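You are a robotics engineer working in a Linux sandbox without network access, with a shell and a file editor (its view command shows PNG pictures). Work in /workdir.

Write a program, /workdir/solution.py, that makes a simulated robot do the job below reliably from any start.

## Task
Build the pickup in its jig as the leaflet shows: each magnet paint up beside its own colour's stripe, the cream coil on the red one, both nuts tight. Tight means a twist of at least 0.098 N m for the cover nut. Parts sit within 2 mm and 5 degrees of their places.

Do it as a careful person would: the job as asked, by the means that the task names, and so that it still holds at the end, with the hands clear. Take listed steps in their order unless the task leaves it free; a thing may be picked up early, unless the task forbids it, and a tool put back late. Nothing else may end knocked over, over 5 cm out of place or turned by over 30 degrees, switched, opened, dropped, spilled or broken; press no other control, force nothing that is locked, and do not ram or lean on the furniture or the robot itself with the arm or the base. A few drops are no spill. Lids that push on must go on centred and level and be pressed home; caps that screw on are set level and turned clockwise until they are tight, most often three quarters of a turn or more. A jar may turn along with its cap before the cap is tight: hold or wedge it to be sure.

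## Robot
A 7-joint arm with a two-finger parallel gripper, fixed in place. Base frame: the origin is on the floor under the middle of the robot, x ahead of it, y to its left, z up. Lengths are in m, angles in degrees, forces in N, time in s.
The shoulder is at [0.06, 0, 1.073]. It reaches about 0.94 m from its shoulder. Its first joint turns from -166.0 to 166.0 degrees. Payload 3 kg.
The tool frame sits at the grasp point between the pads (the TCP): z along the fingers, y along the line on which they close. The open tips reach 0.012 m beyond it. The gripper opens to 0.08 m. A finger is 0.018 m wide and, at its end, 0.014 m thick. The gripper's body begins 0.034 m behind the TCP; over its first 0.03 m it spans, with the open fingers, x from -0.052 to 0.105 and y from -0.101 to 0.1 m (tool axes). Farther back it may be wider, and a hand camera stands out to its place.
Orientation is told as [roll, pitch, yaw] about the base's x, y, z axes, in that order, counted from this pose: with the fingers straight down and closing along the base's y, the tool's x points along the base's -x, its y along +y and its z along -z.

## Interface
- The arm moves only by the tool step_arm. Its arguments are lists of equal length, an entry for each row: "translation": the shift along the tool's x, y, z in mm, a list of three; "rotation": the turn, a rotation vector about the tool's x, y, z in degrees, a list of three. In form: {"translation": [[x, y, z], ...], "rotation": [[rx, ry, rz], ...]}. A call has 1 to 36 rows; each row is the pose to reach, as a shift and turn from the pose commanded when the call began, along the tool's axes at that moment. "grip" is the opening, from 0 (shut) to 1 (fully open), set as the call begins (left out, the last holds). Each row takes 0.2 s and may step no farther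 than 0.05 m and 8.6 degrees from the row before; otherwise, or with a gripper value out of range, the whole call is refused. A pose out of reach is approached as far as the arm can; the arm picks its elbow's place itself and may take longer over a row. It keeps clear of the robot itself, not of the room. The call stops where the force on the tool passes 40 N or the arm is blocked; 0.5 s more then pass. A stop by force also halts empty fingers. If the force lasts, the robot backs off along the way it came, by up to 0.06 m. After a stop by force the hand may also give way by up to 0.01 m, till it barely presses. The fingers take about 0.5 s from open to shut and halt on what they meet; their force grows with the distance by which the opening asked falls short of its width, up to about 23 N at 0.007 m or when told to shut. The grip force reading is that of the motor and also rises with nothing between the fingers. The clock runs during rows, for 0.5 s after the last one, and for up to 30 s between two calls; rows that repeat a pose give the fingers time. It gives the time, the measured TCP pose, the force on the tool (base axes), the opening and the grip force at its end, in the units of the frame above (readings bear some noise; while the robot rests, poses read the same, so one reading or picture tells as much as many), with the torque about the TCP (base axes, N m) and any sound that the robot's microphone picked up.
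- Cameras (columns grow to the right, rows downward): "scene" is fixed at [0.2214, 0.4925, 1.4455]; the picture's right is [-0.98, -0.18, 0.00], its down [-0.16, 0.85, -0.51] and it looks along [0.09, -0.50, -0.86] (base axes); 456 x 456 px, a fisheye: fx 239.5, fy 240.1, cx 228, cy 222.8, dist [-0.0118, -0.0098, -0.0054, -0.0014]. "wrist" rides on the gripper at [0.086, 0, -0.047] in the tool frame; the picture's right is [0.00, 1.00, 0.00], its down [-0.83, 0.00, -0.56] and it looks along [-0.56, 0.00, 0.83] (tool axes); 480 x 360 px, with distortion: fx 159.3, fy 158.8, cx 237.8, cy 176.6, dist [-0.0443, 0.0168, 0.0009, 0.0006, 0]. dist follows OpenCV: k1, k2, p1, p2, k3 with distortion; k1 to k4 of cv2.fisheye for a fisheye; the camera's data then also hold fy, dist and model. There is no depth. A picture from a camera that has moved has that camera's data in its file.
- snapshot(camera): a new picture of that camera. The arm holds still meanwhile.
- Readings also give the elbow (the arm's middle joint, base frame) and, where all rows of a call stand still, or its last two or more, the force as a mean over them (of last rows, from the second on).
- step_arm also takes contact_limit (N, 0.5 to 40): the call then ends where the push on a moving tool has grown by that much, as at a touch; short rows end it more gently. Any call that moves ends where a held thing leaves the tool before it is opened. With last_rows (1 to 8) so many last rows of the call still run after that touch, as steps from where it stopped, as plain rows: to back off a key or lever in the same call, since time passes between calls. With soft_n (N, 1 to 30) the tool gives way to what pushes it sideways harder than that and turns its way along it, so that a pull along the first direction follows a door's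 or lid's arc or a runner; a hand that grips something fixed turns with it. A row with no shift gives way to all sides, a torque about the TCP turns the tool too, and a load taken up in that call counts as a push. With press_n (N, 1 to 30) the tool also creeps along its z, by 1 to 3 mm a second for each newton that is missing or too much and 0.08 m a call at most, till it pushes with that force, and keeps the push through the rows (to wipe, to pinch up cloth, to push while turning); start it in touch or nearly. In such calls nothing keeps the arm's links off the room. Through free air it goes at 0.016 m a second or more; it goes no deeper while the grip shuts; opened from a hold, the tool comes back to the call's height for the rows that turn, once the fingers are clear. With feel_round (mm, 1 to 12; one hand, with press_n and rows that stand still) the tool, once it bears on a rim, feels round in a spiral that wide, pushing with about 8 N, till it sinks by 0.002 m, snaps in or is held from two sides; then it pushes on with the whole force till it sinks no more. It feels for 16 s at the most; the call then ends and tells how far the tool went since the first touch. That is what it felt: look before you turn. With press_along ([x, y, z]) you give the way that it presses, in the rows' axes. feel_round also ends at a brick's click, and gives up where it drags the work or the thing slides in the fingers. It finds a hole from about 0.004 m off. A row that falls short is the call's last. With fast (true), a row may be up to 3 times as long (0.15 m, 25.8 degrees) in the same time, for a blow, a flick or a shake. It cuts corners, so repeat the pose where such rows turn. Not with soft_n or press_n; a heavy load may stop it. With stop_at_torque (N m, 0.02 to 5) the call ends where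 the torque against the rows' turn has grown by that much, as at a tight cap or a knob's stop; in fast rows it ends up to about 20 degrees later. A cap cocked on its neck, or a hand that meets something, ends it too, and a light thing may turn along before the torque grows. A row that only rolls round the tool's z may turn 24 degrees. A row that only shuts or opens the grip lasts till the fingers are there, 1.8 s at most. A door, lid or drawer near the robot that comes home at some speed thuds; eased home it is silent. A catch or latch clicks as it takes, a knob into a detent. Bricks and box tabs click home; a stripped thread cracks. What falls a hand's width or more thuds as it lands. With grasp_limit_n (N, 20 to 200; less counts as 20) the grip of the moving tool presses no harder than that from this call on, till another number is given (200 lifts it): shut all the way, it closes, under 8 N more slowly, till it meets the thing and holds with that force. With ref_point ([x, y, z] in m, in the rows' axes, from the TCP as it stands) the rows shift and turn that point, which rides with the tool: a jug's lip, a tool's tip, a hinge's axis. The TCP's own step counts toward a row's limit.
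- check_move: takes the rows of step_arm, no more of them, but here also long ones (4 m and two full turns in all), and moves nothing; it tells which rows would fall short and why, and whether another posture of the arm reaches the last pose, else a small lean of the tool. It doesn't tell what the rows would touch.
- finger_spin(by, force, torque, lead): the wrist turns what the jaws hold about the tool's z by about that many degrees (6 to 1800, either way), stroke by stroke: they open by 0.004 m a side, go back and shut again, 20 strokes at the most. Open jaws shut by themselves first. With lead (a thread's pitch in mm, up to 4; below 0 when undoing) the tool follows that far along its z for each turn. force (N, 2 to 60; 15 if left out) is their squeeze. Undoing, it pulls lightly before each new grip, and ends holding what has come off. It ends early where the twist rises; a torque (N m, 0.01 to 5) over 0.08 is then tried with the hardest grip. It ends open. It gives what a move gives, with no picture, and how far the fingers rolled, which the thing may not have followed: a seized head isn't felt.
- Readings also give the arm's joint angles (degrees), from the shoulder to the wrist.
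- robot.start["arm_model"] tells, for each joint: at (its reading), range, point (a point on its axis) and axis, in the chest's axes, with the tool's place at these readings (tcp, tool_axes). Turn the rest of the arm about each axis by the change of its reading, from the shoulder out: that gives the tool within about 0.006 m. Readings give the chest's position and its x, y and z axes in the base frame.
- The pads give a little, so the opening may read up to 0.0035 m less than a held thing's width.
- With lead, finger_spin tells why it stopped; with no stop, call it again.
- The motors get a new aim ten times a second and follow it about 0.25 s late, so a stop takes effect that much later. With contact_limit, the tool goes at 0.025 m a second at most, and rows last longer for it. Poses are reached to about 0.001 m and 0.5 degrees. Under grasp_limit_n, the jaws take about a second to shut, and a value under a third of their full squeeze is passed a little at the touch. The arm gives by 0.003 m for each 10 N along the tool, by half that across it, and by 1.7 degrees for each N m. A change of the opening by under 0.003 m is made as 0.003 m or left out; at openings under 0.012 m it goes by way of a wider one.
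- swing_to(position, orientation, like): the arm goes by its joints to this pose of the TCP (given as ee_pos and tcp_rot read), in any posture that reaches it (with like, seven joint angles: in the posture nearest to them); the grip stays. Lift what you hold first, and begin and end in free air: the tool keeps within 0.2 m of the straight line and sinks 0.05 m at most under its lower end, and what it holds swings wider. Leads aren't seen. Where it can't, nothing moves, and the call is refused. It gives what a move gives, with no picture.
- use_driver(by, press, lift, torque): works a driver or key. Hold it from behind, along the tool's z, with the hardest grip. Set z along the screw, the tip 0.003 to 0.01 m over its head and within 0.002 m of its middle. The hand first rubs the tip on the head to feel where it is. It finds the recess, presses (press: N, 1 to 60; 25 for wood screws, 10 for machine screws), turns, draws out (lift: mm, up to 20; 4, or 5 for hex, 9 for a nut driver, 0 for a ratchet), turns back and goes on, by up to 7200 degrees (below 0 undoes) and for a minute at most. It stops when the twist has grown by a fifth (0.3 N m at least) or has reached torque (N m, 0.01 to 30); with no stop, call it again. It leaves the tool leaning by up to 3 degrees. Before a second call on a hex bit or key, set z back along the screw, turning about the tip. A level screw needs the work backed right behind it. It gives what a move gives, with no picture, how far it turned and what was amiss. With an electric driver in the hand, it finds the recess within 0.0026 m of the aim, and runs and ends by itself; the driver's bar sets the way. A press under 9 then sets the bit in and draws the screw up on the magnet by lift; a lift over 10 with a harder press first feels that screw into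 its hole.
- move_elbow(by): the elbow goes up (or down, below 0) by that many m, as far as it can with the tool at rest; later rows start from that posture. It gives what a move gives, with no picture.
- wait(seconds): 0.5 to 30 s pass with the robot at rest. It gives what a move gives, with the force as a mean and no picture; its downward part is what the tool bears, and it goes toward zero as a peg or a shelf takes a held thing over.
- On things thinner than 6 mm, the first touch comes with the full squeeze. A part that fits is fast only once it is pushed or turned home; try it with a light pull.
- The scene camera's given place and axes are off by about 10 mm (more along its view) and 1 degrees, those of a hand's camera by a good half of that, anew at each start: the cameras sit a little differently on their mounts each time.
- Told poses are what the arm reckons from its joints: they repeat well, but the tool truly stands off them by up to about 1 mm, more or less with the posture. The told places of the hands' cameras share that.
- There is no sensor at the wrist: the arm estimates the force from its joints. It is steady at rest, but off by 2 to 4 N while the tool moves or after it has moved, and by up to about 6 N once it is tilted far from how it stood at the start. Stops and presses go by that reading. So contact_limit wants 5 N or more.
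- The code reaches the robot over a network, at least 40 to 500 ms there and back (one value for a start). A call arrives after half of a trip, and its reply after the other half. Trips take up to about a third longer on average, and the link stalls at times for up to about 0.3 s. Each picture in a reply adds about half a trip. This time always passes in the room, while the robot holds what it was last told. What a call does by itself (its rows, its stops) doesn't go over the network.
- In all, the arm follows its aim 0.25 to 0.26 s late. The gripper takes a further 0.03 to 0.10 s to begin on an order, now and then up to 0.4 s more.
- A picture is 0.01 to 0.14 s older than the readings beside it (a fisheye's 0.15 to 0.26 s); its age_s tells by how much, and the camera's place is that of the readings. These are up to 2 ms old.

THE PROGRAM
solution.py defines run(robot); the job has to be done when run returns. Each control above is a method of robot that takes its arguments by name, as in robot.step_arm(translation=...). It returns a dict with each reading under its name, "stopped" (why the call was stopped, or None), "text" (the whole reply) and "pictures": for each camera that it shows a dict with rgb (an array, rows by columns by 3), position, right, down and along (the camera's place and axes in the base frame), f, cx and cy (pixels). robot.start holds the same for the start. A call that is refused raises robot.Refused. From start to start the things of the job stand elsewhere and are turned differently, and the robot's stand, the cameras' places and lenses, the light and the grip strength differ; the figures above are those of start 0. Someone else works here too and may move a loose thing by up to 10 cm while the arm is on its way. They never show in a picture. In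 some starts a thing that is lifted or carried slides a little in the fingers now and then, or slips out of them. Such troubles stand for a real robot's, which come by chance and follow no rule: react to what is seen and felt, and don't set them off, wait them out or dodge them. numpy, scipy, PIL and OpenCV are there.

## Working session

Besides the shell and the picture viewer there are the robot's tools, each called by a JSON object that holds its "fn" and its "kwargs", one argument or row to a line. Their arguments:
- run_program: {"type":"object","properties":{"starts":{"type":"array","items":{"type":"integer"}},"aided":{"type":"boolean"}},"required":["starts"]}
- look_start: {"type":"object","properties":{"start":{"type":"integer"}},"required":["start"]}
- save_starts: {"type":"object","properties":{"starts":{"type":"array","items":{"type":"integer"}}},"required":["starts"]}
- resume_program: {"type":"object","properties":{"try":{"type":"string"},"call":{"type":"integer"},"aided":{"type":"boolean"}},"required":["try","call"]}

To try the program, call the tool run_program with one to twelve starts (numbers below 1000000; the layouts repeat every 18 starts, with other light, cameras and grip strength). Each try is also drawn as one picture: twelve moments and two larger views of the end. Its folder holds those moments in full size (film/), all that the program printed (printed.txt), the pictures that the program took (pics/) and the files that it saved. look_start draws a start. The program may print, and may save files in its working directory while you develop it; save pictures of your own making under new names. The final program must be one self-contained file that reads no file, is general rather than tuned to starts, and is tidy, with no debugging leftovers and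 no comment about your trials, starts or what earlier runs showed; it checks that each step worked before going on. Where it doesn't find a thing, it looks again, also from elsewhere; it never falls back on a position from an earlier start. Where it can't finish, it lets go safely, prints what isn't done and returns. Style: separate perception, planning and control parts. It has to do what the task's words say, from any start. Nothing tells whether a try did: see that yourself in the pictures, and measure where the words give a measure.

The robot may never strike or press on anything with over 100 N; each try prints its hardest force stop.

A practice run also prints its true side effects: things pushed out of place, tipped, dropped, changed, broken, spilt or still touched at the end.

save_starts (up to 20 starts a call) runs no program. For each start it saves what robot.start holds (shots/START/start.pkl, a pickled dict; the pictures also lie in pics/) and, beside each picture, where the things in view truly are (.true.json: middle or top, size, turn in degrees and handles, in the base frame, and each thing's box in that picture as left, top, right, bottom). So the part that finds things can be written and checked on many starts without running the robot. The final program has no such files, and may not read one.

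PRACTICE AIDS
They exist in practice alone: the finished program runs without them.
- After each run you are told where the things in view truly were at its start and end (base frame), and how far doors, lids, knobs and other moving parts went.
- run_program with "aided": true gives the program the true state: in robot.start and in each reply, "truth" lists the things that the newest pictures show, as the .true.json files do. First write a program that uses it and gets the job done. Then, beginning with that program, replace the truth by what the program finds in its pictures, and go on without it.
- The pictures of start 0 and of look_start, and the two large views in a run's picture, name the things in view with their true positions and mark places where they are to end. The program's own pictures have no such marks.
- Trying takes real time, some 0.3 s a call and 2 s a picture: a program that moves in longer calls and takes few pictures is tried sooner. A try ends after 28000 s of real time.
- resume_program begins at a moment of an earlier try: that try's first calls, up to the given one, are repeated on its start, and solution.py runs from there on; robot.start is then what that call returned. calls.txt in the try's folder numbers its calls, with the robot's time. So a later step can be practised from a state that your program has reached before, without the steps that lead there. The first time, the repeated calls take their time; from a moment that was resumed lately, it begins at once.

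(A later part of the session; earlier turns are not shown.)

View /workdir/v/a.png

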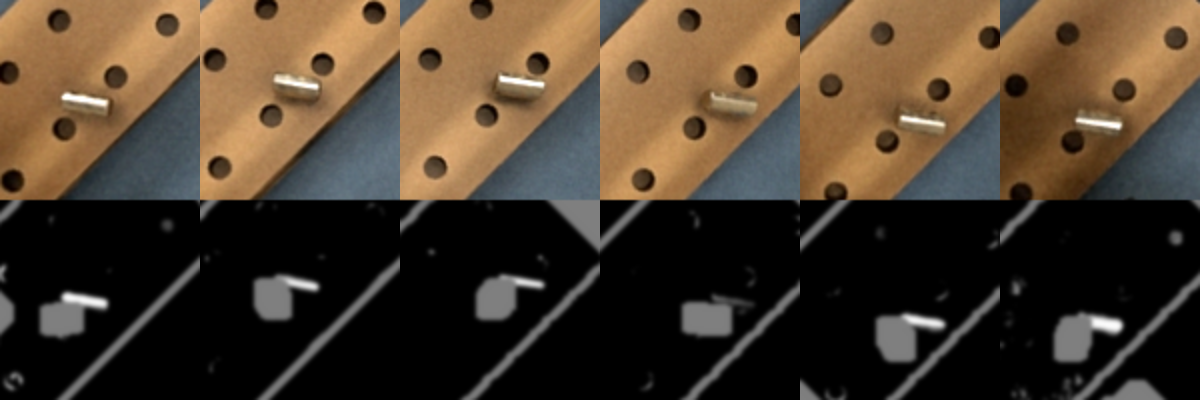

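```bash
cd /workdir; wc -l src/p*.py; cat bld.sh mk.sh; cat src/p9_job.py
```

```text
   107 src/p1_camera.py
   172 src/p2_view.py
   145 src/p3_edges.py
    88 src/p4_jig.py
   192 src/p5_parts.py
   226 src/p6_find.py
   230 src/p6_lost.py
   425 src/p7_plan.py
   199 src/p8_arm.py
   560 src/p9_job.py
  2344 total
#!/bin/sh
cd /workdir; sh mk.sh; cat m.py dbg.py "$@" > solution.py
#!/bin/sh
cd /workdir; cat src/p[0-9]_*.py > m.py


# ======================================================================================
# Control: getting to know the bench
# ======================================================================================

HIGH_Z = BENCH_Z + 0.31
OPEN_HAND = Hand(FULL_GAP / MM)

# Tool poses round the jig that show the camera's mount: ahead and aside (m), height (m), turn and lean.
CALIBRATION_LOOKS = [(0, 0, 0.14, 0, 0), (0.05, 0, 0.085, 0, 22), (0.03, 0, 0.06, 0, 0), (-0.005, 0, 0.085, 0, -22),
                     (0.05, 0, 0.065, -90, 0), (0.02, 0, 0.1, -45, 0), (0.02, 0, 0.1, 45, 0), (0.05, 0, 0.065, 90, 0),
                     (0, 0.12, 0.145, 0, 0), (0, -0.1, 0.145, 0, 0)]
# Tool places in the bench's frame from which all of the bench is seen.
SURVEY_LOOKS = ([(x, y, 0.157) for x, way in ((-0.34, 1), (-0.14, -1), (0.06, 1), (0.25, -1))
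                 for y in (-0.15, -0.01, 0.12)[::way]]
                + [(0.25, -0.15, 0.3), (0.44, -0.1, 0.3), (0.42, 0.2, 0.3), (0.25, 0.15, 0.3), (0.05, 0.04, 0.3)])
# Camera places in the bench's frame from which the work in the jig is checked.
WORK_LOOKS = [(0.09, -0.05, 0.175), (-0.03, -0.05, 0.175), (-0.03, 0.05, 0.175), (0.09, 0.05, 0.175)]


class Scout:
    """Takes the hand camera round, and keeps what is known of the bench."""

    def __init__(self, robot):
        self.arm = Arm(robot)
        self.built = []
        self.phantoms = []    # finds that a closer look didn't bear out
        self.jig = self.survey = self.planner = self.record = None

    def travel(self, target):
        route = target and self.planner.route(self.arm.pose, target, Hand(self.arm.gap, load=self.arm.load))
        if not route:
            raise Setback("there is no free way for the hand")
        self.arm.go(route)

    def straighten_arm(self):
        """Brings the elbow back to the top, from where it drifts as the wrist turns."""
        arm, bench = self.arm, self.planner.bench
        home = Pose.tool(bench.at([0, -0.05, 0.157]), bench.yaw + 90)
        with suppress(Setback):
            self.travel(home)
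        arm.follow(line(arm.pose, arm.pose.at_height(HIGH_Z)))
        arm.reach_out(home.at_height(HIGH_Z))
        arm.move(home)

    def find_jig(self):
        arm, tried = self.arm, []
        guesses = spot_jig(arm.snapshot()) + spot_jig(arm.snapshot("scene"))
        for _ in range(8):
            guesses = [(score, pose) for score, pose in guesses if 0.3 < flat_distance(pose.p, SHOULDER) < 0.85
                       and all(flat_distance(pose.p, place) > 0.1 for place in tried)]
            tried.append(max(guesses, key=lambda guess: guess[0])[1].p if guesses
                         else SHOULDER + 0.6 * heading(45 * len(tried)))
            way = bearing(tried[-1] - SHOULDER)
            arm.reach_out(Pose.tool(tried[-1] - 0.1 * heading(way), way).at_height(HIGH_Z))
            arm.set_gap(FULL_GAP / MM)
            view = arm.look()
            seen = spot_jig(view)
            score, jig, met = max(((score, *stripes_in(view, pose, (10, 10, 10, 0, 0, 5))) for score, pose in seen),
                                  key=lambda fit: fit[0] + fit[2])
            if met > 0.5 and score + met > 1.05:
                return jig.at_height(JIG_Z)
            guesses += seen
        raise Setback("the jig isn't to be seen")

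    def measure_jig(self):
        arm, jig = self.arm, self.find_jig()
        ahead, views, readings = bench_frame(jig).yaw + 90, [], []
        arm.move(Pose.tool(jig.p, ahead).at_height(HIGH_Z))
        for forward, aside, height, spin, lean in CALIBRATION_LOOKS:
            place = jig.p + forward * heading(ahead + spin) + aside * heading(ahead + 90) + height * UP
            views.append(arm.look_from(Pose.tool(place, ahead + spin, lean)))
            readings.append(arm.reply["ee_pos"])
        mount, jig, agreeing = calibrate(views, readings, jig)
        if agreeing < len(views) - 3:
            raise Setback("the pictures of the jig don't agree")
        arm.remount(mount)
        self.jig = jig

    def look_over_bench(self, wanted):
        """Surveys the bench for the wanted kinds of parts; gives the views of the bench and of the jig."""
        bench = bench_frame(self.jig)
        if self.planner:
            self.straighten_arm()
        views = [self.arm.look_from(Pose.tool(bench.at(place), bench.yaw + 90)) for place in SURVEY_LOOKS]
        work_views = self.look_over_work()
        self.survey = Survey(views + work_views, self.jig, self.built, wanted, self.phantoms, self.survey)
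        self.planner = Planner(self.survey, self.arm.snags)
        self.record = self.record or Record(work_views, self.strays())
        return views, work_views

    def look_over_work(self):
        """Views of the jig from the same four places each time, so that they can be compared."""
        arm, bench = self.arm, bench_frame(self.jig)
        tool = Pose.tool(np.zeros(3), bench.yaw + 180, 25)
        looks = [tool.shifted(bench.at(place) - tool.at(CAMERA_AT)) for place in WORK_LOOKS]
        if self.planner:
            self.travel(reachable(looks[0], 12 * MM))
        return [arm.look_from(look) for look in looks]

    def anchor(self, views):
        return [anchored(view, self.jig) for view in views]

    def look_round(self, place):
        """Views from above, on all sides of a place."""
        views = []
        for way in range(0, 360, 60):
            if look := self.planner.overlook(place + 0.07 * heading(way), self.planner.bench.yaw + 180, 0.16):
                self.travel(look)
                views.append(self.arm.look())
        return views

    def strays(self):
        """The loose parts on the jig."""
        return [thing for thing in self.survey.loose if (np.abs(self.jig.local(thing.pose.p))[:2] < JIG.half[:2]).all()]

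    def inspect(self, thing, earlier=()):
        """Takes a picture and updates the thing's pose from it; a thing that isn't there is forgotten."""
        views = [*earlier, self.arm.look()]
        pose, shown = recognise(thing, views)
        if shown < (0.62 if thing.kind is NUT and not earlier else 0.35 if thing.kind.small else 0.45):
            self.forget(thing)
            raise Missing(f"the {thing.kind.name} isn't where it was seen")
        thing.pose = pose
        return views

    def forget(self, thing):
        self.survey.things.remove(thing)
        self.phantoms.append(thing)

    def visit(self, thing):
        """Looks at a thing from close above it."""
        if abs(self.arm.reply["joint angles"][2]) > 30:
            self.straighten_arm()
        yaw = self.planner.bench.yaw + 90
        if grasp := self.planner.any_grasp(thing):
            yaw = (thing.pose @ grasp).yaw
        self.travel(self.planner.viewpoint(thing, yaw))
        views = self.inspect(thing)
        if thing.kind in COILS:
            self.travel(self.planner.overlook(thing.pose.p, yaw, 0.12))
            views = self.inspect(thing, views)
            if rounder_ahead(thing, views[-1]) < 0:
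                thing.pose = thing.pose @ Pose.level([0, 0, 0], 180)
        return views

    def search(self, kind, place, seats=()):
        """Looks for a fallen part round the pose that it is thought to have, and on the jig."""
        sheet = Sheet(Pose(place.p).at_height(BENCH_Z), 0.2, 0.2, MM)
        views = self.look_round(sheet.frame.p)
        work_views = self.look_over_work() if flat_distance(place.p, self.jig.p) < 0.24 else []
        return Search(self.survey, sheet, views, work_views, self.record).find(kind, seats, place.R[:, 2])


# ======================================================================================
# Control: handling the parts
# ======================================================================================

class Handler(Scout):
    """Takes parts up and sets them down."""

    def take(self, thing, grasp, views):
        """Shuts the fingers on a thing and leaves it standing."""
        handling = HANDLING[thing.kind]
        over = max(thing.top - (thing.pose @ grasp).p[2] + TIP, 0) + 14 * MM
        self.travel(self.planner.above(thing.pose @ grasp, OPEN_HAND, over))
        self.inspect(thing, views)
        widths = (handling.width - 3.5, handling.width + 2)
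        try:
            tool = self.arm.grip(thing.pose @ grasp, handling.opening, widths, thing.kind.name)
        except Setback:
            if self.arm.gap < 2:
                self.forget(thing)
            raise
        self.survey.things.remove(thing)
        return tool

    def lift(self, load):
        self.arm.load = load
        self.arm.move(self.arm.pose.lifted(12 * MM), step=4 * MM)

    def pick(self, thing, grasp, views):
        self.lift(Thing(thing.kind, centred(self.take(thing, grasp, views).inverse() @ thing.pose, thing.kind)))

    def let_go(self, opening):
        """Opens the fingers and draws the hand up."""
        self.arm.set_gap(opening)
        self.arm.move(self.planner.above(self.arm.pose, OPEN_HAND, 30 * MM), step=0.01)
        self.arm.set_gap(FULL_GAP / MM)

    def set_down(self, tool, kind=None):
        """Sets the load on the bare bench, where it is then of the given kind."""
        arm, load = self.arm, self.arm.load
        self.travel(tool and tool.lifted(12 * MM))
        arm.look()
        ended = arm.lower(tool.lifted(-0.5 * MM), 6).tool
        if ended.p[2] > tool.p[2] + 12 * MM:
            raise Setback("something is in the way on the bench")
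        held = ended @ load.pose
        foot = Pose.level(held.at(load.kind.half[2] * UP), held.yaw).at_height(BENCH_Z)
        self.survey.things.append(Thing(kind or load.kind, foot, 3.0))
        self.let_go(arm.gap + 12)

    def slide(self, rest, target):
        """Slides the magnet rest along the bench by one of its rails."""
        arm, views = self.arm, self.visit(rest)
        grasp = target and self.planner.any_grasp(rest, bound_for=target)
        if not grasp:
            raise Setback("the magnet rest can't be slid")
        self.take(rest, grasp, views)
        start = arm.pose
        end = start.shifted(target.p - rest.pose.p)
        way = [pose.lifted(2 * MM) for pose in (start, *line(start, end, 4 * MM))]
        arm.follow(way + [end], contact_limit=20)
        for thing in [*riders(rest, self.survey.loose), rest]:
            thing.pose = thing.pose.shifted((arm.pose.p - start.p) * (1, 1, 0))
        self.survey.things.append(rest)
        self.let_go(HANDLING[REST].opening)

    def hover(self, tool, depth=0.0):
        """Comes to rest over a pose whose fingertips lie `depth` under a part's top."""
        self.travel(self.planner.above(tool, OPEN_HAND, depth + 26 * MM))
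        self.arm.look()

    def touch(self, tool):
        """Lowers the shut fingertips onto something; tells how far over the given pose they meet it."""
        self.hover(tool)
        self.arm.set_gap(0)
        return self.arm.lower(tool.lifted(-2.5 * MM), 6).tool.p[2] - tool.p[2] - TOUCH

    def feel(self, thing):
        """How far the middle of a thing's top lies over where it should, as the fingertips have it."""
        high = self.touch(self.planner.probe(thing))
        self.let_go(0)
        return high

    def gauge_height(self):
        """Takes the fingertips' true height from a touch on the bare jig."""
        high = self.feel(*self.survey.of_kind(JIG))
        if high > 4 * MM:
            raise Setback("the fingertips meet something on the jig")
        self.arm.remount(replace(self.arm.mount, told_at=self.arm.mount.told_at - high * UP))

    def drag(self, fallen):
        """Draws a fallen part along under the fingertips; gives the place where it then is."""
        arm, shift = self.arm, self.planner.way_out(fallen)
        tool = self.planner.drag(fallen, shift)
        if not tool:
            raise Setback(f"the hand can't get at the {fallen.kind.name}")
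        self.touch(tool)
        arm.follow(line(arm.pose, arm.pose.shifted(shift), 2 * MM), press_n=7, press_along=(-UP @ arm.pose.R).tolist())
        arm.pose = arm.reading()
        self.let_go(0)
        return fallen.middle.shifted(shift)

    def lift_off(self, fallen, sequel=lambda fallen: True, tipping=False):
        """Brings a fallen part to a free spot that suits the sequel, or else a little way on; gives its new place."""
        grasp = self.planner.rough_grasp(fallen, tipping)
        if not grasp:
            return self.drag(fallen)
        tool, width, opening = grasp
        self.hover(tool, fallen.skin[:, 2].max() + TIP - tool.p[2])
        tool = self.arm.grip(tool, opening, (min(width, fallen.kind.half.min() / MM), opening), fallen.kind.name)
        self.lift(self.planner.rough_load(fallen, tool, tipping))
        middle = (tool @ self.arm.load.pose).inverse() @ fallen.middle
        self.set_down(self.planner.put_down(self.arm.load, fallen.middle.p,
                                            lambda thing: sequel(Fallen(fallen.kind, thing.pose @ middle))))
        return self.survey.things.pop().pose @ middle

    def tip(self, fallen):
        """Lets a nut go at such a slant that it falls a quarter turn nearer to the right way up."""
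        def can_tip(nut):
            return self.planner.rough_grasp(nut, tipping=True)

        return self.lift_off(fallen, tipping=True) if can_tip(fallen) else self.lift_off(fallen, can_tip)

    def topple(self, fallen):
        """Pushes over a part that stands on its edge; gives the place where it then is."""
        poses = self.planner.topple(fallen)
        if not poses:
            return self.lift_off(fallen, self.planner.topple)
        self.arm.snags.append(poses[0])    # should it stay standing, it gets another kind of push
        self.hover(poses[0])
        self.arm.set_gap(0)
        self.arm.lower(poses[0])
        self.arm.follow(poses, contact_limit=12)
        self.let_go(0)
        return Pose(poses[-1].p)

    def turn_over(self, fallen):
        """Lets a magnet that lies paint down fall end over end; gives the place where it then is."""
        arm, poses = self.arm, self.planner.somersault(fallen)
        if not poses:
            return self.lift_off(fallen, self.planner.somersault)
        self.hover(poses[0])
        arm.grip(poses[0], 31, (18, 24), fallen.kind.name)
        arm.go(poses)
        arm.set_gap(45)
        arm.move(arm.pose.lifted(0.07), step=5 * MM)
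        arm.move(Pose(arm.pose.p, poses[0].R))
        arm.set_gap(FULL_GAP / MM)
        return Pose(2 * poses[-1].p - fallen.middle.p)


# ======================================================================================
# Control: the job
# ======================================================================================

class Job(Handler):
    """Works through the leaflet's steps, and takes up again after each setback."""

    PATIENCE = 15    # setbacks in a row

    def __init__(self, robot):
        super().__init__(robot)
        self.todo = list(BUILD)
        self.slack = []          # the seats of nuts that are screwed down but weren't felt to be tight
        self.rest_home = None    # where the magnet rest stood, while it is slid away from there

    # ---- getting a part into the fingers

    def seat_for(self, thing):
        return next(seat for seat in self.todo if seat.kind is thing.kind.part)

    def next_grasp(self, thing):
        """The grasp that brings a part on its way: into its seat or, for a lying pole, onto its foot."""
        if thing.kind is LYING_POLE:
            return self.planner.scoop(thing)
        seat = self.seat_for(thing)
        return self.planner.fitting_grasp(thing, seat, self.jig @ Pose.level(np.array(seat.at) * MM))

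    def move_aside(self, thing, views=None):
        """Takes a part to a free spot, if possible one from which it can go on in one move."""
        views = views or self.visit(thing)
        grasp = self.planner.any_grasp(thing)
        if not grasp:
            return self.make_room(thing)
        self.pick(thing, grasp, views)
        self.set_down(self.planner.put_down(self.arm.load, thing.pose.p, self.next_grasp))

    def make_room(self, thing):
        rests = [rest for rest in self.survey.of_kind(REST) if riders(rest, [thing])]
        if blocker := self.planner.blocker(thing):
            self.move_aside(blocker)
        elif rests:
            self.rest_home = self.rest_home or rests[0].pose
            self.slide(rests[0], self.planner.slide(rests[0]))
        else:
            self.survey.things.remove(thing)
            self.retrieve(thing.kind.part, self.lift_off(Fallen.like(thing)))

    def clear_jig(self):
        for _ in range(12):
            if strays := self.strays():
                self.move_aside(max(strays, key=lambda thing: (bool(self.planner.any_grasp(thing)), thing.belief)))
        if self.record.strays:
            self.record = Record(self.look_over_work(), self.strays())

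    def choose(self, kind):
        """The loose part of a kind that is surest and easiest to take."""
        things = [thing for thing in self.survey.loose if thing.kind.part is kind]
        if not things:
            raise Missing(f"no {kind.name} is to be seen")
        things = [thing for thing in things if thing.belief > Survey.CERTAIN] or things
        things.sort(key=lambda thing: (thing.kind is LYING_POLE, -thing.belief))
        return next((thing for thing in things if self.next_grasp(thing)), things[0])

    def fetch(self, seat):
        """Ends with a part for the seat in the fingers, held so that it can go in."""
        for _ in range(6):
            thing = self.choose(seat.kind)
            views = self.visit(thing)
            grasp = self.next_grasp(thing)
            if not grasp:
                self.move_aside(thing, views)
                continue
            self.pick(thing, grasp, views)
            if thing.kind is seat.kind:
                return
            self.set_down(self.planner.stand_up(self.arm.load, thing.pose.p), POLE)
        raise Setback(f"the {seat.kind.name} can't be taken as its seat needs")

    # ---- putting it in

    def place_of(self, seat):
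        """The seat's pose, reckoned from the part that takes it."""
        place = (self.built[0].pose if self.built else self.jig) @ Pose.level(np.array(seat.at) * MM)
        if seat.kind is POLE:
            coils = [thing.pose for thing in self.built if thing.kind in COILS]
            return min(coils, key=lambda coil: flat_distance(coil.p, place.p)) @ Pose.level([seat.at[0] * MM, 0, 0])
        return place

    def insert(self, seat):
        arm = self.arm
        tool = self.planner.tool_at(self.place_of(seat), seat.kind, arm.load.pose.inverse())
        self.travel(tool.lifted(seat.hover * MM))
        view = arm.look()
        tool = tool.shifted((view.tool.p - anchored(view, self.jig).tool.p) * (1, 1, 0))
        ended = arm.lower(tool.lifted(seat.release * MM), 12 if seat.kind is POLE else 8).tool
        highest = tool.p[2] + (max(seat.release, 0) + {POLE: 3, NUT: 7}.get(seat.kind, 2)) * MM
        if ended.p[2] > highest:
            ended = arm.feel_in().tool
        if ended.p[2] > highest:
            raise Setback(f"the {seat.kind.name} stops short of its seat")
        if seat.kind is NUT:
            self.fasten(seat, tool, caught=ended.p[2] > tool.p[2] + 2 * MM)
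        else:
            self.let_go(seat.opening)

    def fasten(self, seat, tool, caught):
        """Tightens the nut on its stud; one whose thread doesn't take is upside down, and comes off to be turned."""
        tight = caught and self.arm.screw(tool, seat.opening)
        self.let_go(seat.opening)
        if caught and not tight and self.feels_seated(seat):
            self.slack.append(seat)
        elif not tight:
            place = self.tip(Fallen(NUT, self.place_of(seat).lifted(NUT.half[2]) @ OVERTURNED))
            raise Astray("the nut's thread didn't take", NUT, place)

    def feels_seated(self, seat):
        """Whether the fingertips meet the part at the height that it has in its seat."""
        return abs(self.feel(Thing(seat.kind, self.place_of(seat)))) < 1.9 * MM

    def tick_off(self, seat, views):
        """Enters a part as built, and measures the parts that take the next ones."""
        self.todo.remove(seat)
        self.built.append(Thing(seat.kind, self.place_of(seat)))
        self.survey.things.append(self.built[-1])
        self.record = Record(views, self.strays())
        takers = {POLE: [BASEPLATE], COVER: [], NUT: []}.get(seat.kind, [BASEPLATE, *COILS])
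        views = self.anchor(views)
        for thing in self.built:
            if thing.kind in takers:
                thing.pose = seated_pose(thing, views) or thing.pose

    def do_step(self):
        seat = self.todo[0]
        self.clear_jig()
        if not self.built:
            self.gauge_height()
        self.fetch(seat)
        self.insert(seat)
        place = self.place_of(seat)
        if not self.feels_seated(seat):
            raise Astray(f"the {seat.kind.name} isn't felt in its seat", seat.kind, place)
        views = self.look_over_work()
        if not seat.kind.small and not seated_pose(Thing(seat.kind, place), self.anchor(views)):
            raise Astray(f"the {seat.kind.name} isn't seen in its seat", seat.kind, place)
        self.tick_off(seat, views)

    # ---- after a setback

    def open_seats(self, kind):
        """The seats whose turn it is, if they are for that kind; a nut can't drop into its seat."""
        return [seat for seat in self.todo if seat.kind is kind is self.todo[0].kind and kind is not NUT]

    def retrieve(self, kind, place):
        """Finds a part near a place and, unless it is in a seat, gets it to lie properly on the bench."""
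        for _ in range(6):
            seats = self.open_seats(kind)
            fallen = self.search(kind, place, [self.place_of(seat) for seat in seats])
            if not fallen:
                return
            seat = next((seat for seat in seats if fallen.is_at(self.place_of(seat))), None)
            if seat and self.feels_seated(seat):
                return self.tick_off(seat, self.look_over_work())
            if not fallen.on_bench:
                place = self.lift_off(fallen)
            elif kind is NUT and (fallen.lie == "sideways" or fallen.upside_down):
                place = self.tip(fallen)
            elif kind is not POLE and fallen.lie == "sideways":
                place = self.topple(fallen)
            elif fallen.upside_down:
                place = self.turn_over(fallen)
            else:
                self.survey.things.append(fallen.thing())
                with suppress(Missing):
                    return self.visit(self.survey.things[-1])
                place = self.lift_off(fallen)

    def lacking(self, belief=0.0):
        """The kinds of which fewer parts are known, with such belief, than are still needed."""
        known = [thing.kind.part for thing in self.survey.loose if thing.belief > belief]
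        needed = [seat.kind for seat in self.todo]
        return [kind for kind in dict.fromkeys(needed) if known.count(kind) < needed.count(kind)]

    def take_stock(self):
        """Surveys the bench, and searches all of it for the parts that the survey lacks."""
        views, work_views = self.look_over_bench([seat.kind for seat in self.todo])
        for kind in self.lacking(Survey.CERTAIN):
            seats = [self.place_of(seat) for seat in self.open_seats(kind)]
            if fallen := Search(self.survey, self.survey.sheet, views, work_views, self.record).find(kind, seats):
                self.retrieve(kind, fallen.middle)

    def free_hand(self):
        arm = self.arm
        if arm.load:
            arm.move(arm.pose.lifted(0.02), step=5 * MM)
            self.set_down(self.planner.put_down(arm.load, arm.pose.p))
        elif self.planner:
            self.let_go(max(arm.gap + 6, 20))

    def recover(self, setback):
        """Gets hand and bench back into a known state."""
        if isinstance(setback, Missing) and not self.lacking():
            return
        self.free_hand()
        if not self.jig:
            self.measure_jig()
        if isinstance(setback, Astray):
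            self.retrieve(setback.kind.part, setback.place)
        self.take_stock()

    # ---- the whole job

    def put_rest_back(self):
        if self.rest_home and not any(seat.kind in MAGNETS for seat in self.todo):
            for rest in self.survey.of_kind(REST):
                self.slide(rest, self.rest_home)
                self.rest_home = None

    def leave(self):
        """Lets go of anything that is still held, on what is under it, and takes the hand clear."""
        arm = self.arm
        with suppress(Setback, arm.robot.Refused):
            self.free_hand()
        with suppress(Setback, arm.robot.Refused):
            if arm.load:
                arm.lower(arm.pose.lifted(BENCH_Z - arm.pose.at(arm.load.pose.p)[2]), 6)
                arm.set_gap(arm.gap + 12)
        arm.follow(line(arm.pose, arm.pose.at_height(HIGH_Z)))

    def run(self):
        setback, in_a_row = Setback("nothing is known yet"), 0
        while self.todo and in_a_row < self.PATIENCE:
            try:
                if setback:
                    self.recover(setback)
                else:
                    self.put_rest_back()
                setback = None
                if self.todo:
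                    self.do_step()
                in_a_row = 0
            except (Setback, self.arm.robot.Refused) as trouble:
                print("Setback:", trouble)
                setback, in_a_row = trouble, in_a_row + 1
        self.leave()
        self.report()

    def report(self):
        undone = [f"fitting a {seat.kind.name}" for seat in self.todo] + ["tightening a nut" for _ in self.slack]
        if self.rest_home:
            undone.append("putting the magnet rest back")
        print("Not done: " + ", ".join(undone) if undone else "The pickup is built.")


def run(robot):
    Job(robot).run()
```

```bash
cd /workdir; cat src/p7_plan.py
```

```text
# ======================================================================================
# Planning: the leaflet's steps, and how the parts are held (mm)
# ======================================================================================

@dataclass(frozen=True, eq=False)
class Seat:
    """One part's place in the pickup, and the way in."""
    kind: Kind
    at: tuple        # in the jig's frame
    tip: float       # the fingertips over the part's underside
    hover: float     # the part over its place for the last look
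    release: float   # the part over its place as the fingers open; a neighbour may keep them from going lower
    opening: float   # of the fingers as they let go


BUILD = [
    Seat(BASEPLATE, (0, 0, 0), 7, 9, -0.5, 64),
    Seat(RED_MAGNET, (0, -ROW_Y, 2), 1.5, 18, -0.5, 28),
    Seat(BLUE_MAGNET, (0, ROW_Y, 2), 2.5, 18, 4.3, 28),
    Seat(BLACK_COIL, (0, ROW_Y, 8), 7, 12, -0.5, 28),
    Seat(CREAM_COIL, (0, -ROW_Y, 8), 10.5, 18, 4.3, 28),
    *[Seat(POLE, (x, y, 8), 13, 23, 8, 15) for x in HOLE_XS for y in (ROW_Y, -ROW_Y)],
    Seat(COVER, (0, 0, 8.5), 7, 22, -1, 68),
    *[Seat(NUT, (x, 0, 25), 4, 16, 0, 26) for x in STUD_XS],
]

NUT_TORQUE = 0.098    # N m, for a tight nut
NUT_PITCH = 0.7
NUT_TURNS = 6.6       # from the thread's start to the cover


@dataclass(frozen=True)
class Handling:
    width: float     # between the pads
    opening: float   # of the fingers on the way down
    tips: tuple      # heights of the fingertips over the underside, best first
    fitting: list    # places of the fingers (x, y, yaw) from which the part can go into its seat
    spare: list      # further ones, good for moving it


def along(*offsets):
    return [(x, 0, yaw) for x in offsets for yaw in (0, 180)]


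def around(*offsets):
    return [(*(offset * heading(yaw))[:2], yaw) for offset in offsets for yaw in range(0, 360, 15)]


HANDLING = {
    BASEPLATE: Handling(52.6, 66, (7, 10.5), along(-26, 26), along(-38, 38)),
    **dict.fromkeys(MAGNETS, Handling(22, 31, (1.5,), along(0), along(-13, 13))),
    **dict.fromkeys(COILS, Handling(22.4, 33, (7, 10.5), along(0), along(-18, 18))),
    COVER: Handling(57.6, 70, (7, 13.4), along(0), along(-20, 20)),
    POLE: Handling(9.5, 21, (13,), around(0), around(-4, 4)),
    LYING_POLE: Handling(9.5, 19, (1.8,), [], along(0, -5, 5)),
    NUT: Handling(15, 26, (4,), around(0), around(-4, 4)),
    REST: Handling(8, 20, (8,), [], list(product((-29, 29), (-46, -30, 0, 30, 46), (90, 270)))),
}

# A lying pole is taken with the tool leaning one way and stood up with it leaning the other.
SCOOP_LEAN, STAND_LEAN = 40, -50
SCOOP_AT = np.array([7.8, 0.0, 16.4]) * MM


# ======================================================================================
# Planning: reach and room
# ======================================================================================

def wrist_turn(tool):
    """The tool's heading from the line out of the shoulder, unwrapped as the wrist's range has it."""
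    return wrap(tool.yaw - bearing(tool.p - SHOULDER) - 45) + 45


def reach_left(tool):
    """How much farther the arm could stretch with the tool at this pose."""
    wrist, axis = tool.p - SHOULDER, tool.R[:, 2]
    return 0.719 - np.hypot(wrist @ axis - 0.207, np.linalg.norm(np.cross(wrist, axis)) - 0.088)


def strain(tool):
    """The cost of a pose to the arm; infinite where it can't be taken."""
    if reach_left(tool) < 4 * MM or not -108 < wrist_turn(tool) < 198:
        return np.inf
    return 0.3 * ((wrist_turn(tool) - 45) / 150) ** 2 + np.exp(-reach_left(tool) / (8 * MM))


def reachable(tool, spare=3 * MM):
    """The pose, drawn in towards the shoulder as far as the arm needs."""
    while reach_left(tool) < spare:
        tool = tool.shifted(MM * (SHOULDER - tool.p) / np.linalg.norm(SHOULDER - tool.p))
    return tool


def line(start, end, step=0.03):
    """Poses from just after `start` to `end`, each within a row's limits of the one before."""
    count = int(np.ceil(max(np.linalg.norm(end.p - start.p) / step, start.angle_to(end) / 8.2, 1e-6)))
    return [start.towards(end, k / count) for k in range(1, count + 1)]


def riders(rest, things):
    """The magnets that lie on the rest."""
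    return [thing for thing in things if thing.kind in MAGNETS and flat_distance(thing.pose.p, rest.pose.p) < 0.06]


def centred(pose, kind):
    """A part's pose in the tool's frame, once the pads have squared it between them."""
    middle, axes = pose.at(kind.half[2] * UP), pose.R
    if not kind.round:
        axes = Rotation.align_vectors([[0, np.sign(axes[1, 1]), 0]], [axes[:, 1]])[0].as_matrix() @ axes
    return Pose(middle * (1, 0, 1) - axes @ (kind.half[2] * UP), axes)


class Hand:
    """The room that the hand takes: its body, the fingers' sweep from `width` to `opening` (mm), and its load."""

    def __init__(self, opening, width=None, load=None):
        inner, outer = (opening if width is None else width) / 2, opening / 2
        boxes = [((-35, -105, -250), (35, 105, -31)), ((-55, -53, -250), (108, 53, -31))]
        for side, (half, thickness, end) in product((-1, 1), ((9, 14, TIP / MM), (10, 19, 2), (12, 28, -8))):
            low, high = sorted((side * inner, side * (outer + thickness)))
            boxes.append(((-half, low, -250), (half, high, end)))
        self.low, self.high = np.array(boxes, float).transpose(1, 0, 2) * MM
        self.corners = np.array([corner for box in zip(self.low, self.high) for corner in product(*zip(*box))])
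        self.tips = self.corners[self.corners[:, 2] > TIP - MM]
        self.load = load

    def gaps(self, tool, points):
        """The distance from each box to the nearest of the points."""
        local = tool.local(points)[:, None]
        gaps = np.linalg.norm(local - np.clip(local, self.low, self.high), axis=2).min(0, initial=1.0)
        if self.load:
            local = (tool @ self.load.pose).local(points)
            far = np.array([self.load.kind.size[0] / 2, self.load.kind.size[1] / 2, 250]) * MM
            beyond = local - np.clip(local, far * (-1, -1, 0), far)
            gaps = np.append(gaps, np.linalg.norm(beyond, axis=1).min(initial=1.0))
        return gaps


class Planner:
    """Chooses grasps, viewpoints, free spots and routes on a surveyed bench."""

    def __init__(self, survey, snags):
        self.survey, self.snags = survey, snags
        self.bench = survey.sheet.frame

    def obstacles(self, but=(), near=None):
        points = np.vstack([self.survey.clutter] + [thing.pose.at(thing.kind.tops)
                                                    for thing in self.survey.things if thing not in but])
        return points if near is None else points[np.linalg.norm((points - near)[:, :2], axis=1) < 0.3]

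    def crowding(self, tool, hand, points, least=1 * MM):
        """The cost of the hand's nearness to the points; infinite within `least` of them or of the bench."""
        corners = tool.at(hand.corners)
        if (corners[self.survey.depth(corners) > 0, 2] < BENCH_Z + least).any():
            return np.inf
        if hand.load:
            corners = np.vstack([corners, (tool @ hand.load.pose).at(hand.load.kind.tops[::7] * (1, 1, 0))])
        near = ((points > corners.min(0) - 0.015) & (points < corners.max(0) + 0.015)).all(1)
        gaps = hand.gaps(tool, points[near])
        return np.exp(-gaps / (3 * MM)).sum() if gaps.min() >= least else np.inf

    def toil(self, tool):
        """The cost of a pose to the arm, and of its likeness to those that went wrong."""
        alike = sum(flat_distance(tool.p, snag.p) < 0.02 and tool.angle_to(snag) < 20 for snag in self.snags)
        return strain(tool) + (2 * alike if alike < 2 else np.inf)

    def cheapest(self, options, hand, points, least=1 * MM):
        """The best tool pose of options [(cost, pose)], or None."""
        best, best_cost = None, np.inf
        options = [(cost + self.toil(tool), tool) for cost, tool in options]
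        for cost, tool in sorted(options, key=lambda option: option[0]):
            if cost < best_cost and (cost := cost + self.crowding(tool, hand, points, least)) < best_cost:
                best, best_cost = tool, cost
        return best

    def best_grasp(self, thing, options, but=()):
        """The best of the options, as the tool's pose in the thing's frame; None if there is no room or reach."""
        handling = HANDLING[thing.kind]
        tool = self.cheapest([(cost, thing.pose @ grasp) for cost, grasp in options],
                             Hand(handling.opening, handling.width), self.obstacles([thing, *but], thing.pose.p))
        return tool and thing.pose.inverse() @ tool

    @staticmethod
    def grasp_at(handle, tip, pitch=0.0, roll=0.0):
        x, y, yaw = handle
        axes = turn("z", yaw) @ FINGERS_DOWN @ turn("yx", (pitch, roll))
        return Pose(np.array([x, y, tip]) * MM - TIP * axes[:, 2], axes)

    def fitting_grasp(self, thing, seat, place):
        """A level grasp from which the thing can go straight to its place."""
        grasps = [self.grasp_at(handle, seat.tip) for handle in HANDLING[thing.kind].fitting]
        return self.best_grasp(thing, [(strain(self.tool_at(place, seat.kind, grasp)), grasp) for grasp in grasps])

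    def any_grasp(self, thing, but=(), bound_for=None):
        """A grasp that is good for moving the thing, if possible all the way to a pose; the tool leans if it must."""
        handling = HANDLING[thing.kind]
        rolls = (0, -6, 6, -12, 12) if thing.kind in MAGNETS else (0,)
        handles, options = handling.fitting + handling.spare, []
        for handle, tip, pitch, roll in product(handles, handling.tips, range(-30, 43, 6), rolls):
            cost = 0.3 * (handle in handling.spare) + (tip != handling.tips[0]) + abs(pitch) / 15 + abs(roll) / 6
            tip = max(tip, 1.8 + 9 * abs(np.sin(np.radians(pitch))) * (thing.kind not in MAGNETS))
            grasp = self.grasp_at(handle, tip, pitch, roll)
            if thing.kind.round:    # the pads have to reach well down its middle line, or it slips out from under them
                cost += 8 * MM / max(TIP - grasp.local(2 * thing.kind.half[2] * UP)[2], 0.1 * MM)
            if bound_for:
                cost += min(strain(bound_for @ grasp), 5)
            options.append((cost, grasp))
        return self.best_grasp(thing, options, but)

    def scoop(self, pole):
        """The leaning grasp from which a lying pole can be stood up."""
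        grasp = Pose.tool(SCOOP_AT, 0, SCOOP_LEAN)
        return self.best_grasp(pole, [(0, Pose.level([0, 0, 0], yaw) @ grasp) for yaw in (0, 180)])

    def blocker(self, thing):
        """A loose part without which the thing could be grasped."""
        near = [other for other in self.survey.loose if other is not thing and other.kind is not REST
                and flat_distance(other.pose.p, thing.pose.p) < 0.15]
        near.sort(key=lambda other: flat_distance(other.pose.p, thing.pose.p))
        return near[0] if near and self.any_grasp(thing, but=near) else None

    def tool_at(self, place, kind, grasp):
        """The tool's pose that puts a part, so grasped, in its place."""
        if kind.round:
            turns = [self.bench.yaw + 180 - (place @ grasp).yaw]
        else:
            turns = [0] if kind in COILS else [0, 180]
        return min((place @ Pose.level([0, 0, 0], yaw) @ grasp for yaw in turns), key=strain)

    def viewpoint(self, thing, yaw):
        """A tool pose from which the camera looks down on the thing from close by."""
        top, options = thing.pose.at_height(thing.top).p, []
        for spin, ahead, height, lean in product(range(-180, 180, 30), np.arange(-0.1, 0.12, 0.03),
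                                                 (0.045, 0.07, 0.1, 0.14), (0, 35)):
            tool = Pose.tool(top + ahead * heading(yaw + spin) + height * UP, yaw + spin, lean)
            _, down, away = (tool @ Pose(CAMERA_AT, CAMERA_AXES)).local(top)
            if -0.8 < down / away < 0.6:
                options.append((abs(spin) / 120 + 20 * abs(0.05 - ahead) + 15 * height + lean / 35, tool))
        return self.cheapest(options, Hand(FULL_GAP / MM), self.obstacles(near=top), least=10 * MM)

    def overlook(self, place, yaw, lowest):
        """A tool pose with the camera over a place and looking nearly straight down."""
        options = []
        for spin, height in product(range(-180, 180, 30), lowest + np.array([0, 0.02, 0.05, 0.1])):
            tool = Pose.tool(np.zeros(3), yaw + spin, 25)
            options.append((abs(spin) / 120 + 40 * height, tool.shifted(place + height * UP - tool.at(CAMERA_AT))))
        return self.cheapest(options, Hand(FULL_GAP / MM), self.obstacles(near=place), least=10 * MM)

    def probe(self, thing):
        """The tool's pose with the shut fingertips on the middle of a thing."""
        tool = Pose.tool(thing.pose.p, self.bench.yaw + 180)
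        points = np.vstack([self.obstacles(near=tool.p), thing.pose.at(thing.kind.tops)])
        under = points[(np.abs(tool.local(points))[:, :2] < (9 * MM, 14 * MM)).all(1)]
        return tool.at_height(under[:, 2].max() + TIP)

    def above(self, tool, hand, least):
        """The tool lifted by `least`, or by as much more as the hand needs to be clear."""
        points = self.obstacles(near=tool.p)
        poses = [tool.lifted(by) for by in np.arange(least, 0.3, 0.004)]
        return next((pose for pose in poses if self.crowding(pose, hand, points, 5 * MM) < np.inf), poses[-1])

    def free_spots(self, kind, near):
        """Poses on the bare bench with room round a part, the handiest first."""
        tree = KDTree(self.obstacles()[:, :2])
        rim = kind.tops[::max(1, len(kind.tops) // 60)]
        spots = []
        for x, y, yaw in product(np.arange(-0.36, 0.34, 0.015), np.arange(-0.21, 0.12, 0.015), range(0, 360, 90)):
            spot = self.bench @ Pose.level([x, y, 0], yaw)
            if self.survey.depth(spot.p) > 0.04 and flat_distance(spot.p, SHOULDER) < 0.74:
                room = tree.query(spot.at(rim)[:, :2], distance_upper_bound=0.05)[0].min()
                if room > 0.015:
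                    spots.append((flat_distance(spot.p, near) - 15 * min(room, 0.045), spot))
        return [spot for _, spot in sorted(spots, key=lambda entry: entry[0])]

    def put_down(self, load, near, suits=lambda thing: True):
        """The tool's pose that sets the load down where it has room, and if possible where it `suits` what follows."""
        handling, points, grasp = HANDLING[load.kind], self.obstacles(), load.pose.inverse()
        hand, fallback = Hand(handling.opening, handling.width), None
        for spot in self.free_spots(load.kind, near)[:200]:
            tool = spot @ grasp
            tool = tool.lifted(max(0.0, BENCH_Z + 1.2 * MM - tool.at(hand.tips)[:, 2].min()))
            if strain(tool) < 0.4 and self.crowding(tool.lifted(0.012), hand, points, 6 * MM) < np.inf:
                if suits(Thing(load.kind, spot)):
                    return tool
                fallback = fallback or tool
        return fallback

    def stand_up(self, load, near):
        """The tool's pose that stands a scooped pole by the front edge, with the camera hanging over that edge."""
        front, options = self.survey.sheet.y[self.survey.front], []
        for x in np.arange(-0.4, 0.36, 0.02):
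            tool = Pose.tool(np.zeros(3), self.bench.yaw + 90, STAND_LEAN)
            foot = (tool @ load.pose).at(np.array([(-10, 0, 4.75), (10, 0, 4.75)]) * MM)
            tool = tool.shifted(self.bench.at([x, front + 0.048, 0]) - foot[foot[:, 2].argmin()])
            options.append((flat_distance(tool.p, near) + 10 * max(0.0, 0.5 - flat_distance(tool.p, SHOULDER)), tool))
        return self.cheapest(options, Hand(40, 0), self.obstacles(), least=1 * MM)

    def slide(self, rest):
        """Where the rest can be slid to bring its magnets nearer."""
        tree = KDTree(self.obstacles([rest, *riders(rest, self.survey.loose)])[:, :2])
        for distance, veer in product((0.065, 0.05, 0.035), (0, -20, 20, -40, 40)):
            shift = distance * heading(bearing(SHOULDER - rest.pose.p) + veer)
            swept = np.vstack([rest.pose.at(REST.tops) + share * shift for share in (0.5, 1)])
            if tree.query(swept[:, :2])[0].min() > 5 * MM:
                return rest.pose.shifted(shift)
        return None

    def rough_grasp(self, fallen, tipping=False):
        """A grasp on a fallen part: the tool's pose, and the part's width and the fingers' opening (mm).

        For tipping a nut, the tool leans so that it can swing the nut's top upwards.
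        """
        kind, points, options = fallen.kind, self.obstacles(near=fallen.middle.p), []
        step = {"upright": 30, "sideways": 90}.get(fallen.lie, 180) if kind.round else 180
        spins = (180,) if tipping and step == 90 else range(0, 360, step)
        leans = (-30, -24, -18) if tipping else (0, -18, 18, 36)
        offsets = (0, -5, 5) if kind.small else (-28, 28, -38, 38) if kind is BASEPLATE else (0, -14, 14, -28, 28)
        for spin, along in product(spins, offsets):
            frame = Pose.level(fallen.middle.p, fallen.yaw + spin) @ Pose.level([along * MM, 0, 0])
            x, y, z = frame.local(fallen.skin).T / MM
            y, z = y[np.abs(x) < 9], z[np.abs(x) < 9]
            width, flank = np.ptp(y), min(z[y < y.min() + 0.5].max(), z[y > y.max() - 0.5].max())
            for depth, play, lean in product((7, 4.5, 2.8), (12, 7, 4), leans):
                tool = Pose.tool(frame.at(np.array([0, y.min() + width / 2, flank - depth]) * MM), frame.yaw, lean)
                lowest = BENCH_Z + (1.5 + 9 * abs(tool.R[2, 0])) * MM
                tool = tool.at_height(max(tool.p[2], lowest)).shifted(-TIP * tool.R[:, 2])
                cost = (abs(along) * MM / kind.half[0] + 3 / depth + 10 / play + abs(lean - leans[0]) / 15
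                        + 2 * (step == 90 and spin % 180 > 0))
                if (toil := self.toil(tool)) < 1.5:
                    options.append((cost + toil, tool, width, width + play))
        for _, tool, width, opening in sorted(options, key=lambda option: option[0]):
            if opening * MM < FULL_GAP and self.crowding(tool, Hand(opening, width), points) < np.inf:
                return tool, width, opening
        return None

    @staticmethod
    def rough_load(fallen, tool, tipping):
        """What stands for a roughly held part when it is set down: its flattest way, unless it is to tip over."""
        body = tool.local(fallen.skin)
        tips = np.array([(x, 0, TIP + MM) for x in (-9 * MM, 9 * MM)])
        leans = [SCOOP_LEAN] if tipping else range(-15, SCOOP_LEAN, 5)
        held = min((Pose.tool(np.zeros(3), 0, lean) for lean in leans),
                   key=lambda pose: np.ptp(pose.at(body)[:, 2]) + 0.02 * MM * pose.tilt)
        foot = np.r_[held.at(body.mean(0))[:2], held.at(np.vstack([body, tips]))[:, 2].min()]
        return Thing(fallen.kind, held.shifted(-foot).inverse())

    def way_out(self, fallen):
        """The shift that best draws a fallen part clear of its neighbours and to where it can be grasped."""
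        skin, points = fallen.skin, self.obstacles()
        barriers = KDTree(points[(points[:, 2] <= BENCH_Z) | (points[:, 2] > skin[:, 2].min() + 2 * MM), :2])
        inward = heading(bearing(self.bench.at([0, -0.1, 0]) - fallen.middle.p))

        def merit(way):
            swept = np.vstack([skin + by * way for by in (0.01, 0.02, 0.03)])
            room = np.minimum(barriers.query(swept[:, :2])[0] / 0.015, 1).mean()
            freed = self.rough_grasp(Fallen(fallen.kind, fallen.middle.shifted(0.03 * way))) is not None
            return room + 0.2 * freed + 0.15 * way @ inward + 0.1 * abs(way @ heading(fallen.yaw))

        return 0.03 * max((heading(fallen.yaw + spin) for spin in range(0, 360, 30)), key=merit)

    def drag(self, fallen, shift):
        """The tool's pose with the shut fingertips on a fallen part, from which they can draw it along."""
        skin, options = fallen.skin, []
        for yaw, lean, ahead, aside in product(range(0, 360, 30), (0, -12, 12, -24, 24), (0, -5, 5), (0, -9, 9)):
            tips = Pose.level(fallen.middle.p, yaw) @ Pose.level([ahead * MM, aside * MM, 0])
            x, y, z = tips.local(skin).T
            height = (z + x * np.tan(np.radians(lean)))[(np.abs(x) < 9 * MM) & (np.abs(y) < 14 * MM)].max()
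            tool = Pose.tool(tips.p + height * UP, yaw, lean)
            options.append(((abs(ahead) + abs(aside) + abs(lean)) / 10 + strain(tool.shifted(shift)),
                            tool.shifted(-TIP * tool.R[:, 2])))
        points = np.vstack([self.obstacles(near=fallen.middle.p), self.survey.clutter - shift])
        return self.cheapest(options, Hand(0), points, 0.5 * MM)

    def can_fall(self, kind, foot):
        """Whether there is bare bench for a part to fall flat at this pose."""
        flat = foot.at(kind.tops)
        return self.survey.depth(flat).min() > 0.012 and KDTree(flat[:, :2]).query(
            self.obstacles(near=foot.p)[:, :2])[0].min(initial=1) > 5 * MM

    def can_pass(self, poses, hand):
        points = self.obstacles(near=poses[0].p)
        return all(self.toil(pose) < 1.5 and self.crowding(pose, hand, points) < np.inf for pose in poses)

    def topple(self, fallen):
        """The shut fingertips' way that pushes a part off its edge, a magnet onto its bare side; None without room."""
        _, height, thickness = 2 * fallen.kind.half
        rise = np.hypot(height, thickness) - height
        foot, yaw = fallen.middle.at_height(BENCH_Z).p, bearing(-fallen.middle.R[:, 2])
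        for way, spin in product((yaw,) if fallen.kind in MAGNETS else (yaw, yaw + 180), (0, 180)):
            touch = foot - (thickness / 2 + 9 * MM) * heading(way) + (height - 4 * MM + TIP) * UP
            keys = [Pose.tool(touch + ahead * heading(way) + up * UP, way + spin)
                    for ahead, up in ((-5 * MM, 0), (0, 0), (0.6 * thickness, rise), (thickness + 9 * MM, rise))]
            flat = Pose.level(foot + (thickness + height) / 2 * heading(way), way + 90)
            if self.can_fall(fallen.kind, flat) and self.can_pass(keys, Hand(0)):
                return keys[:1] + [pose for start, end in zip(keys, keys[1:]) for pose in line(start, end, 2.5 * MM)]
        return None

    def somersault(self, fallen):
        """The tool's way that takes a magnet by one end and stands it past upright on the other; None without room."""
        length, grasp = 2 * fallen.kind.half[0], self.grasp_at((86, 0, 180), 2.7, -8)
        for yaw in (fallen.yaw, fallen.yaw + 180):
            foot = Pose.level(fallen.middle.p - length / 2 * heading(yaw), yaw).at_height(BENCH_Z)
            poses = [foot @ Pose(angle / 50 * MM * UP, turn("y", -angle)) @ grasp for angle in np.linspace(0, 100, 26)]
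            # The wrist bends only so far back, so the magnet has to fall across the arm's line.
            sideways = -0.6 < heading(yaw) @ heading(bearing(foot.p - SHOULDER)) < 0.3
            flat = foot @ Pose.level([-0.6 * length, 0, 0])
            if sideways and self.can_fall(fallen.kind, flat) and self.can_pass(poses, Hand(31, 22)):
                return poses
        return None

    def route(self, start, end, hand):
        """The lowest way between two poses that keeps clear of everything; None if there is none."""
        spin = wrist_turn(end) - wrist_turn(start) + wrap(bearing(end.p - SHOULDER) - bearing(start.p - SHOULDER))
        unspun = Pose(end.p, turn("z", -spin) @ end.R)
        count = int(np.ceil(max(np.linalg.norm(end.p - start.p) / 0.015, (abs(spin) + start.angle_to(unspun)) / 4, 1)))
        shares, points = np.linspace(0, 1, count + 1), self.obstacles()
        axes = [turn("z", spin * share) @ start.towards(unspun, share).R for share in shares]
        for height in np.arange(min(start.p[2], end.p[2]), BENCH_Z + 0.4, 0.008):
            first, last = (pose.at_height(max(height, pose.p[2])) for pose in (start, end))
            way = [reachable(Pose(first.towards(last, share).p, R)) for share, R in zip(shares, axes)]
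            if all(self.crowding(pose, hand, points, 10 * MM) < np.inf for pose in way):
                return line(start, first) + way[:-1:2] + [last] + line(last, end)
        return None
```

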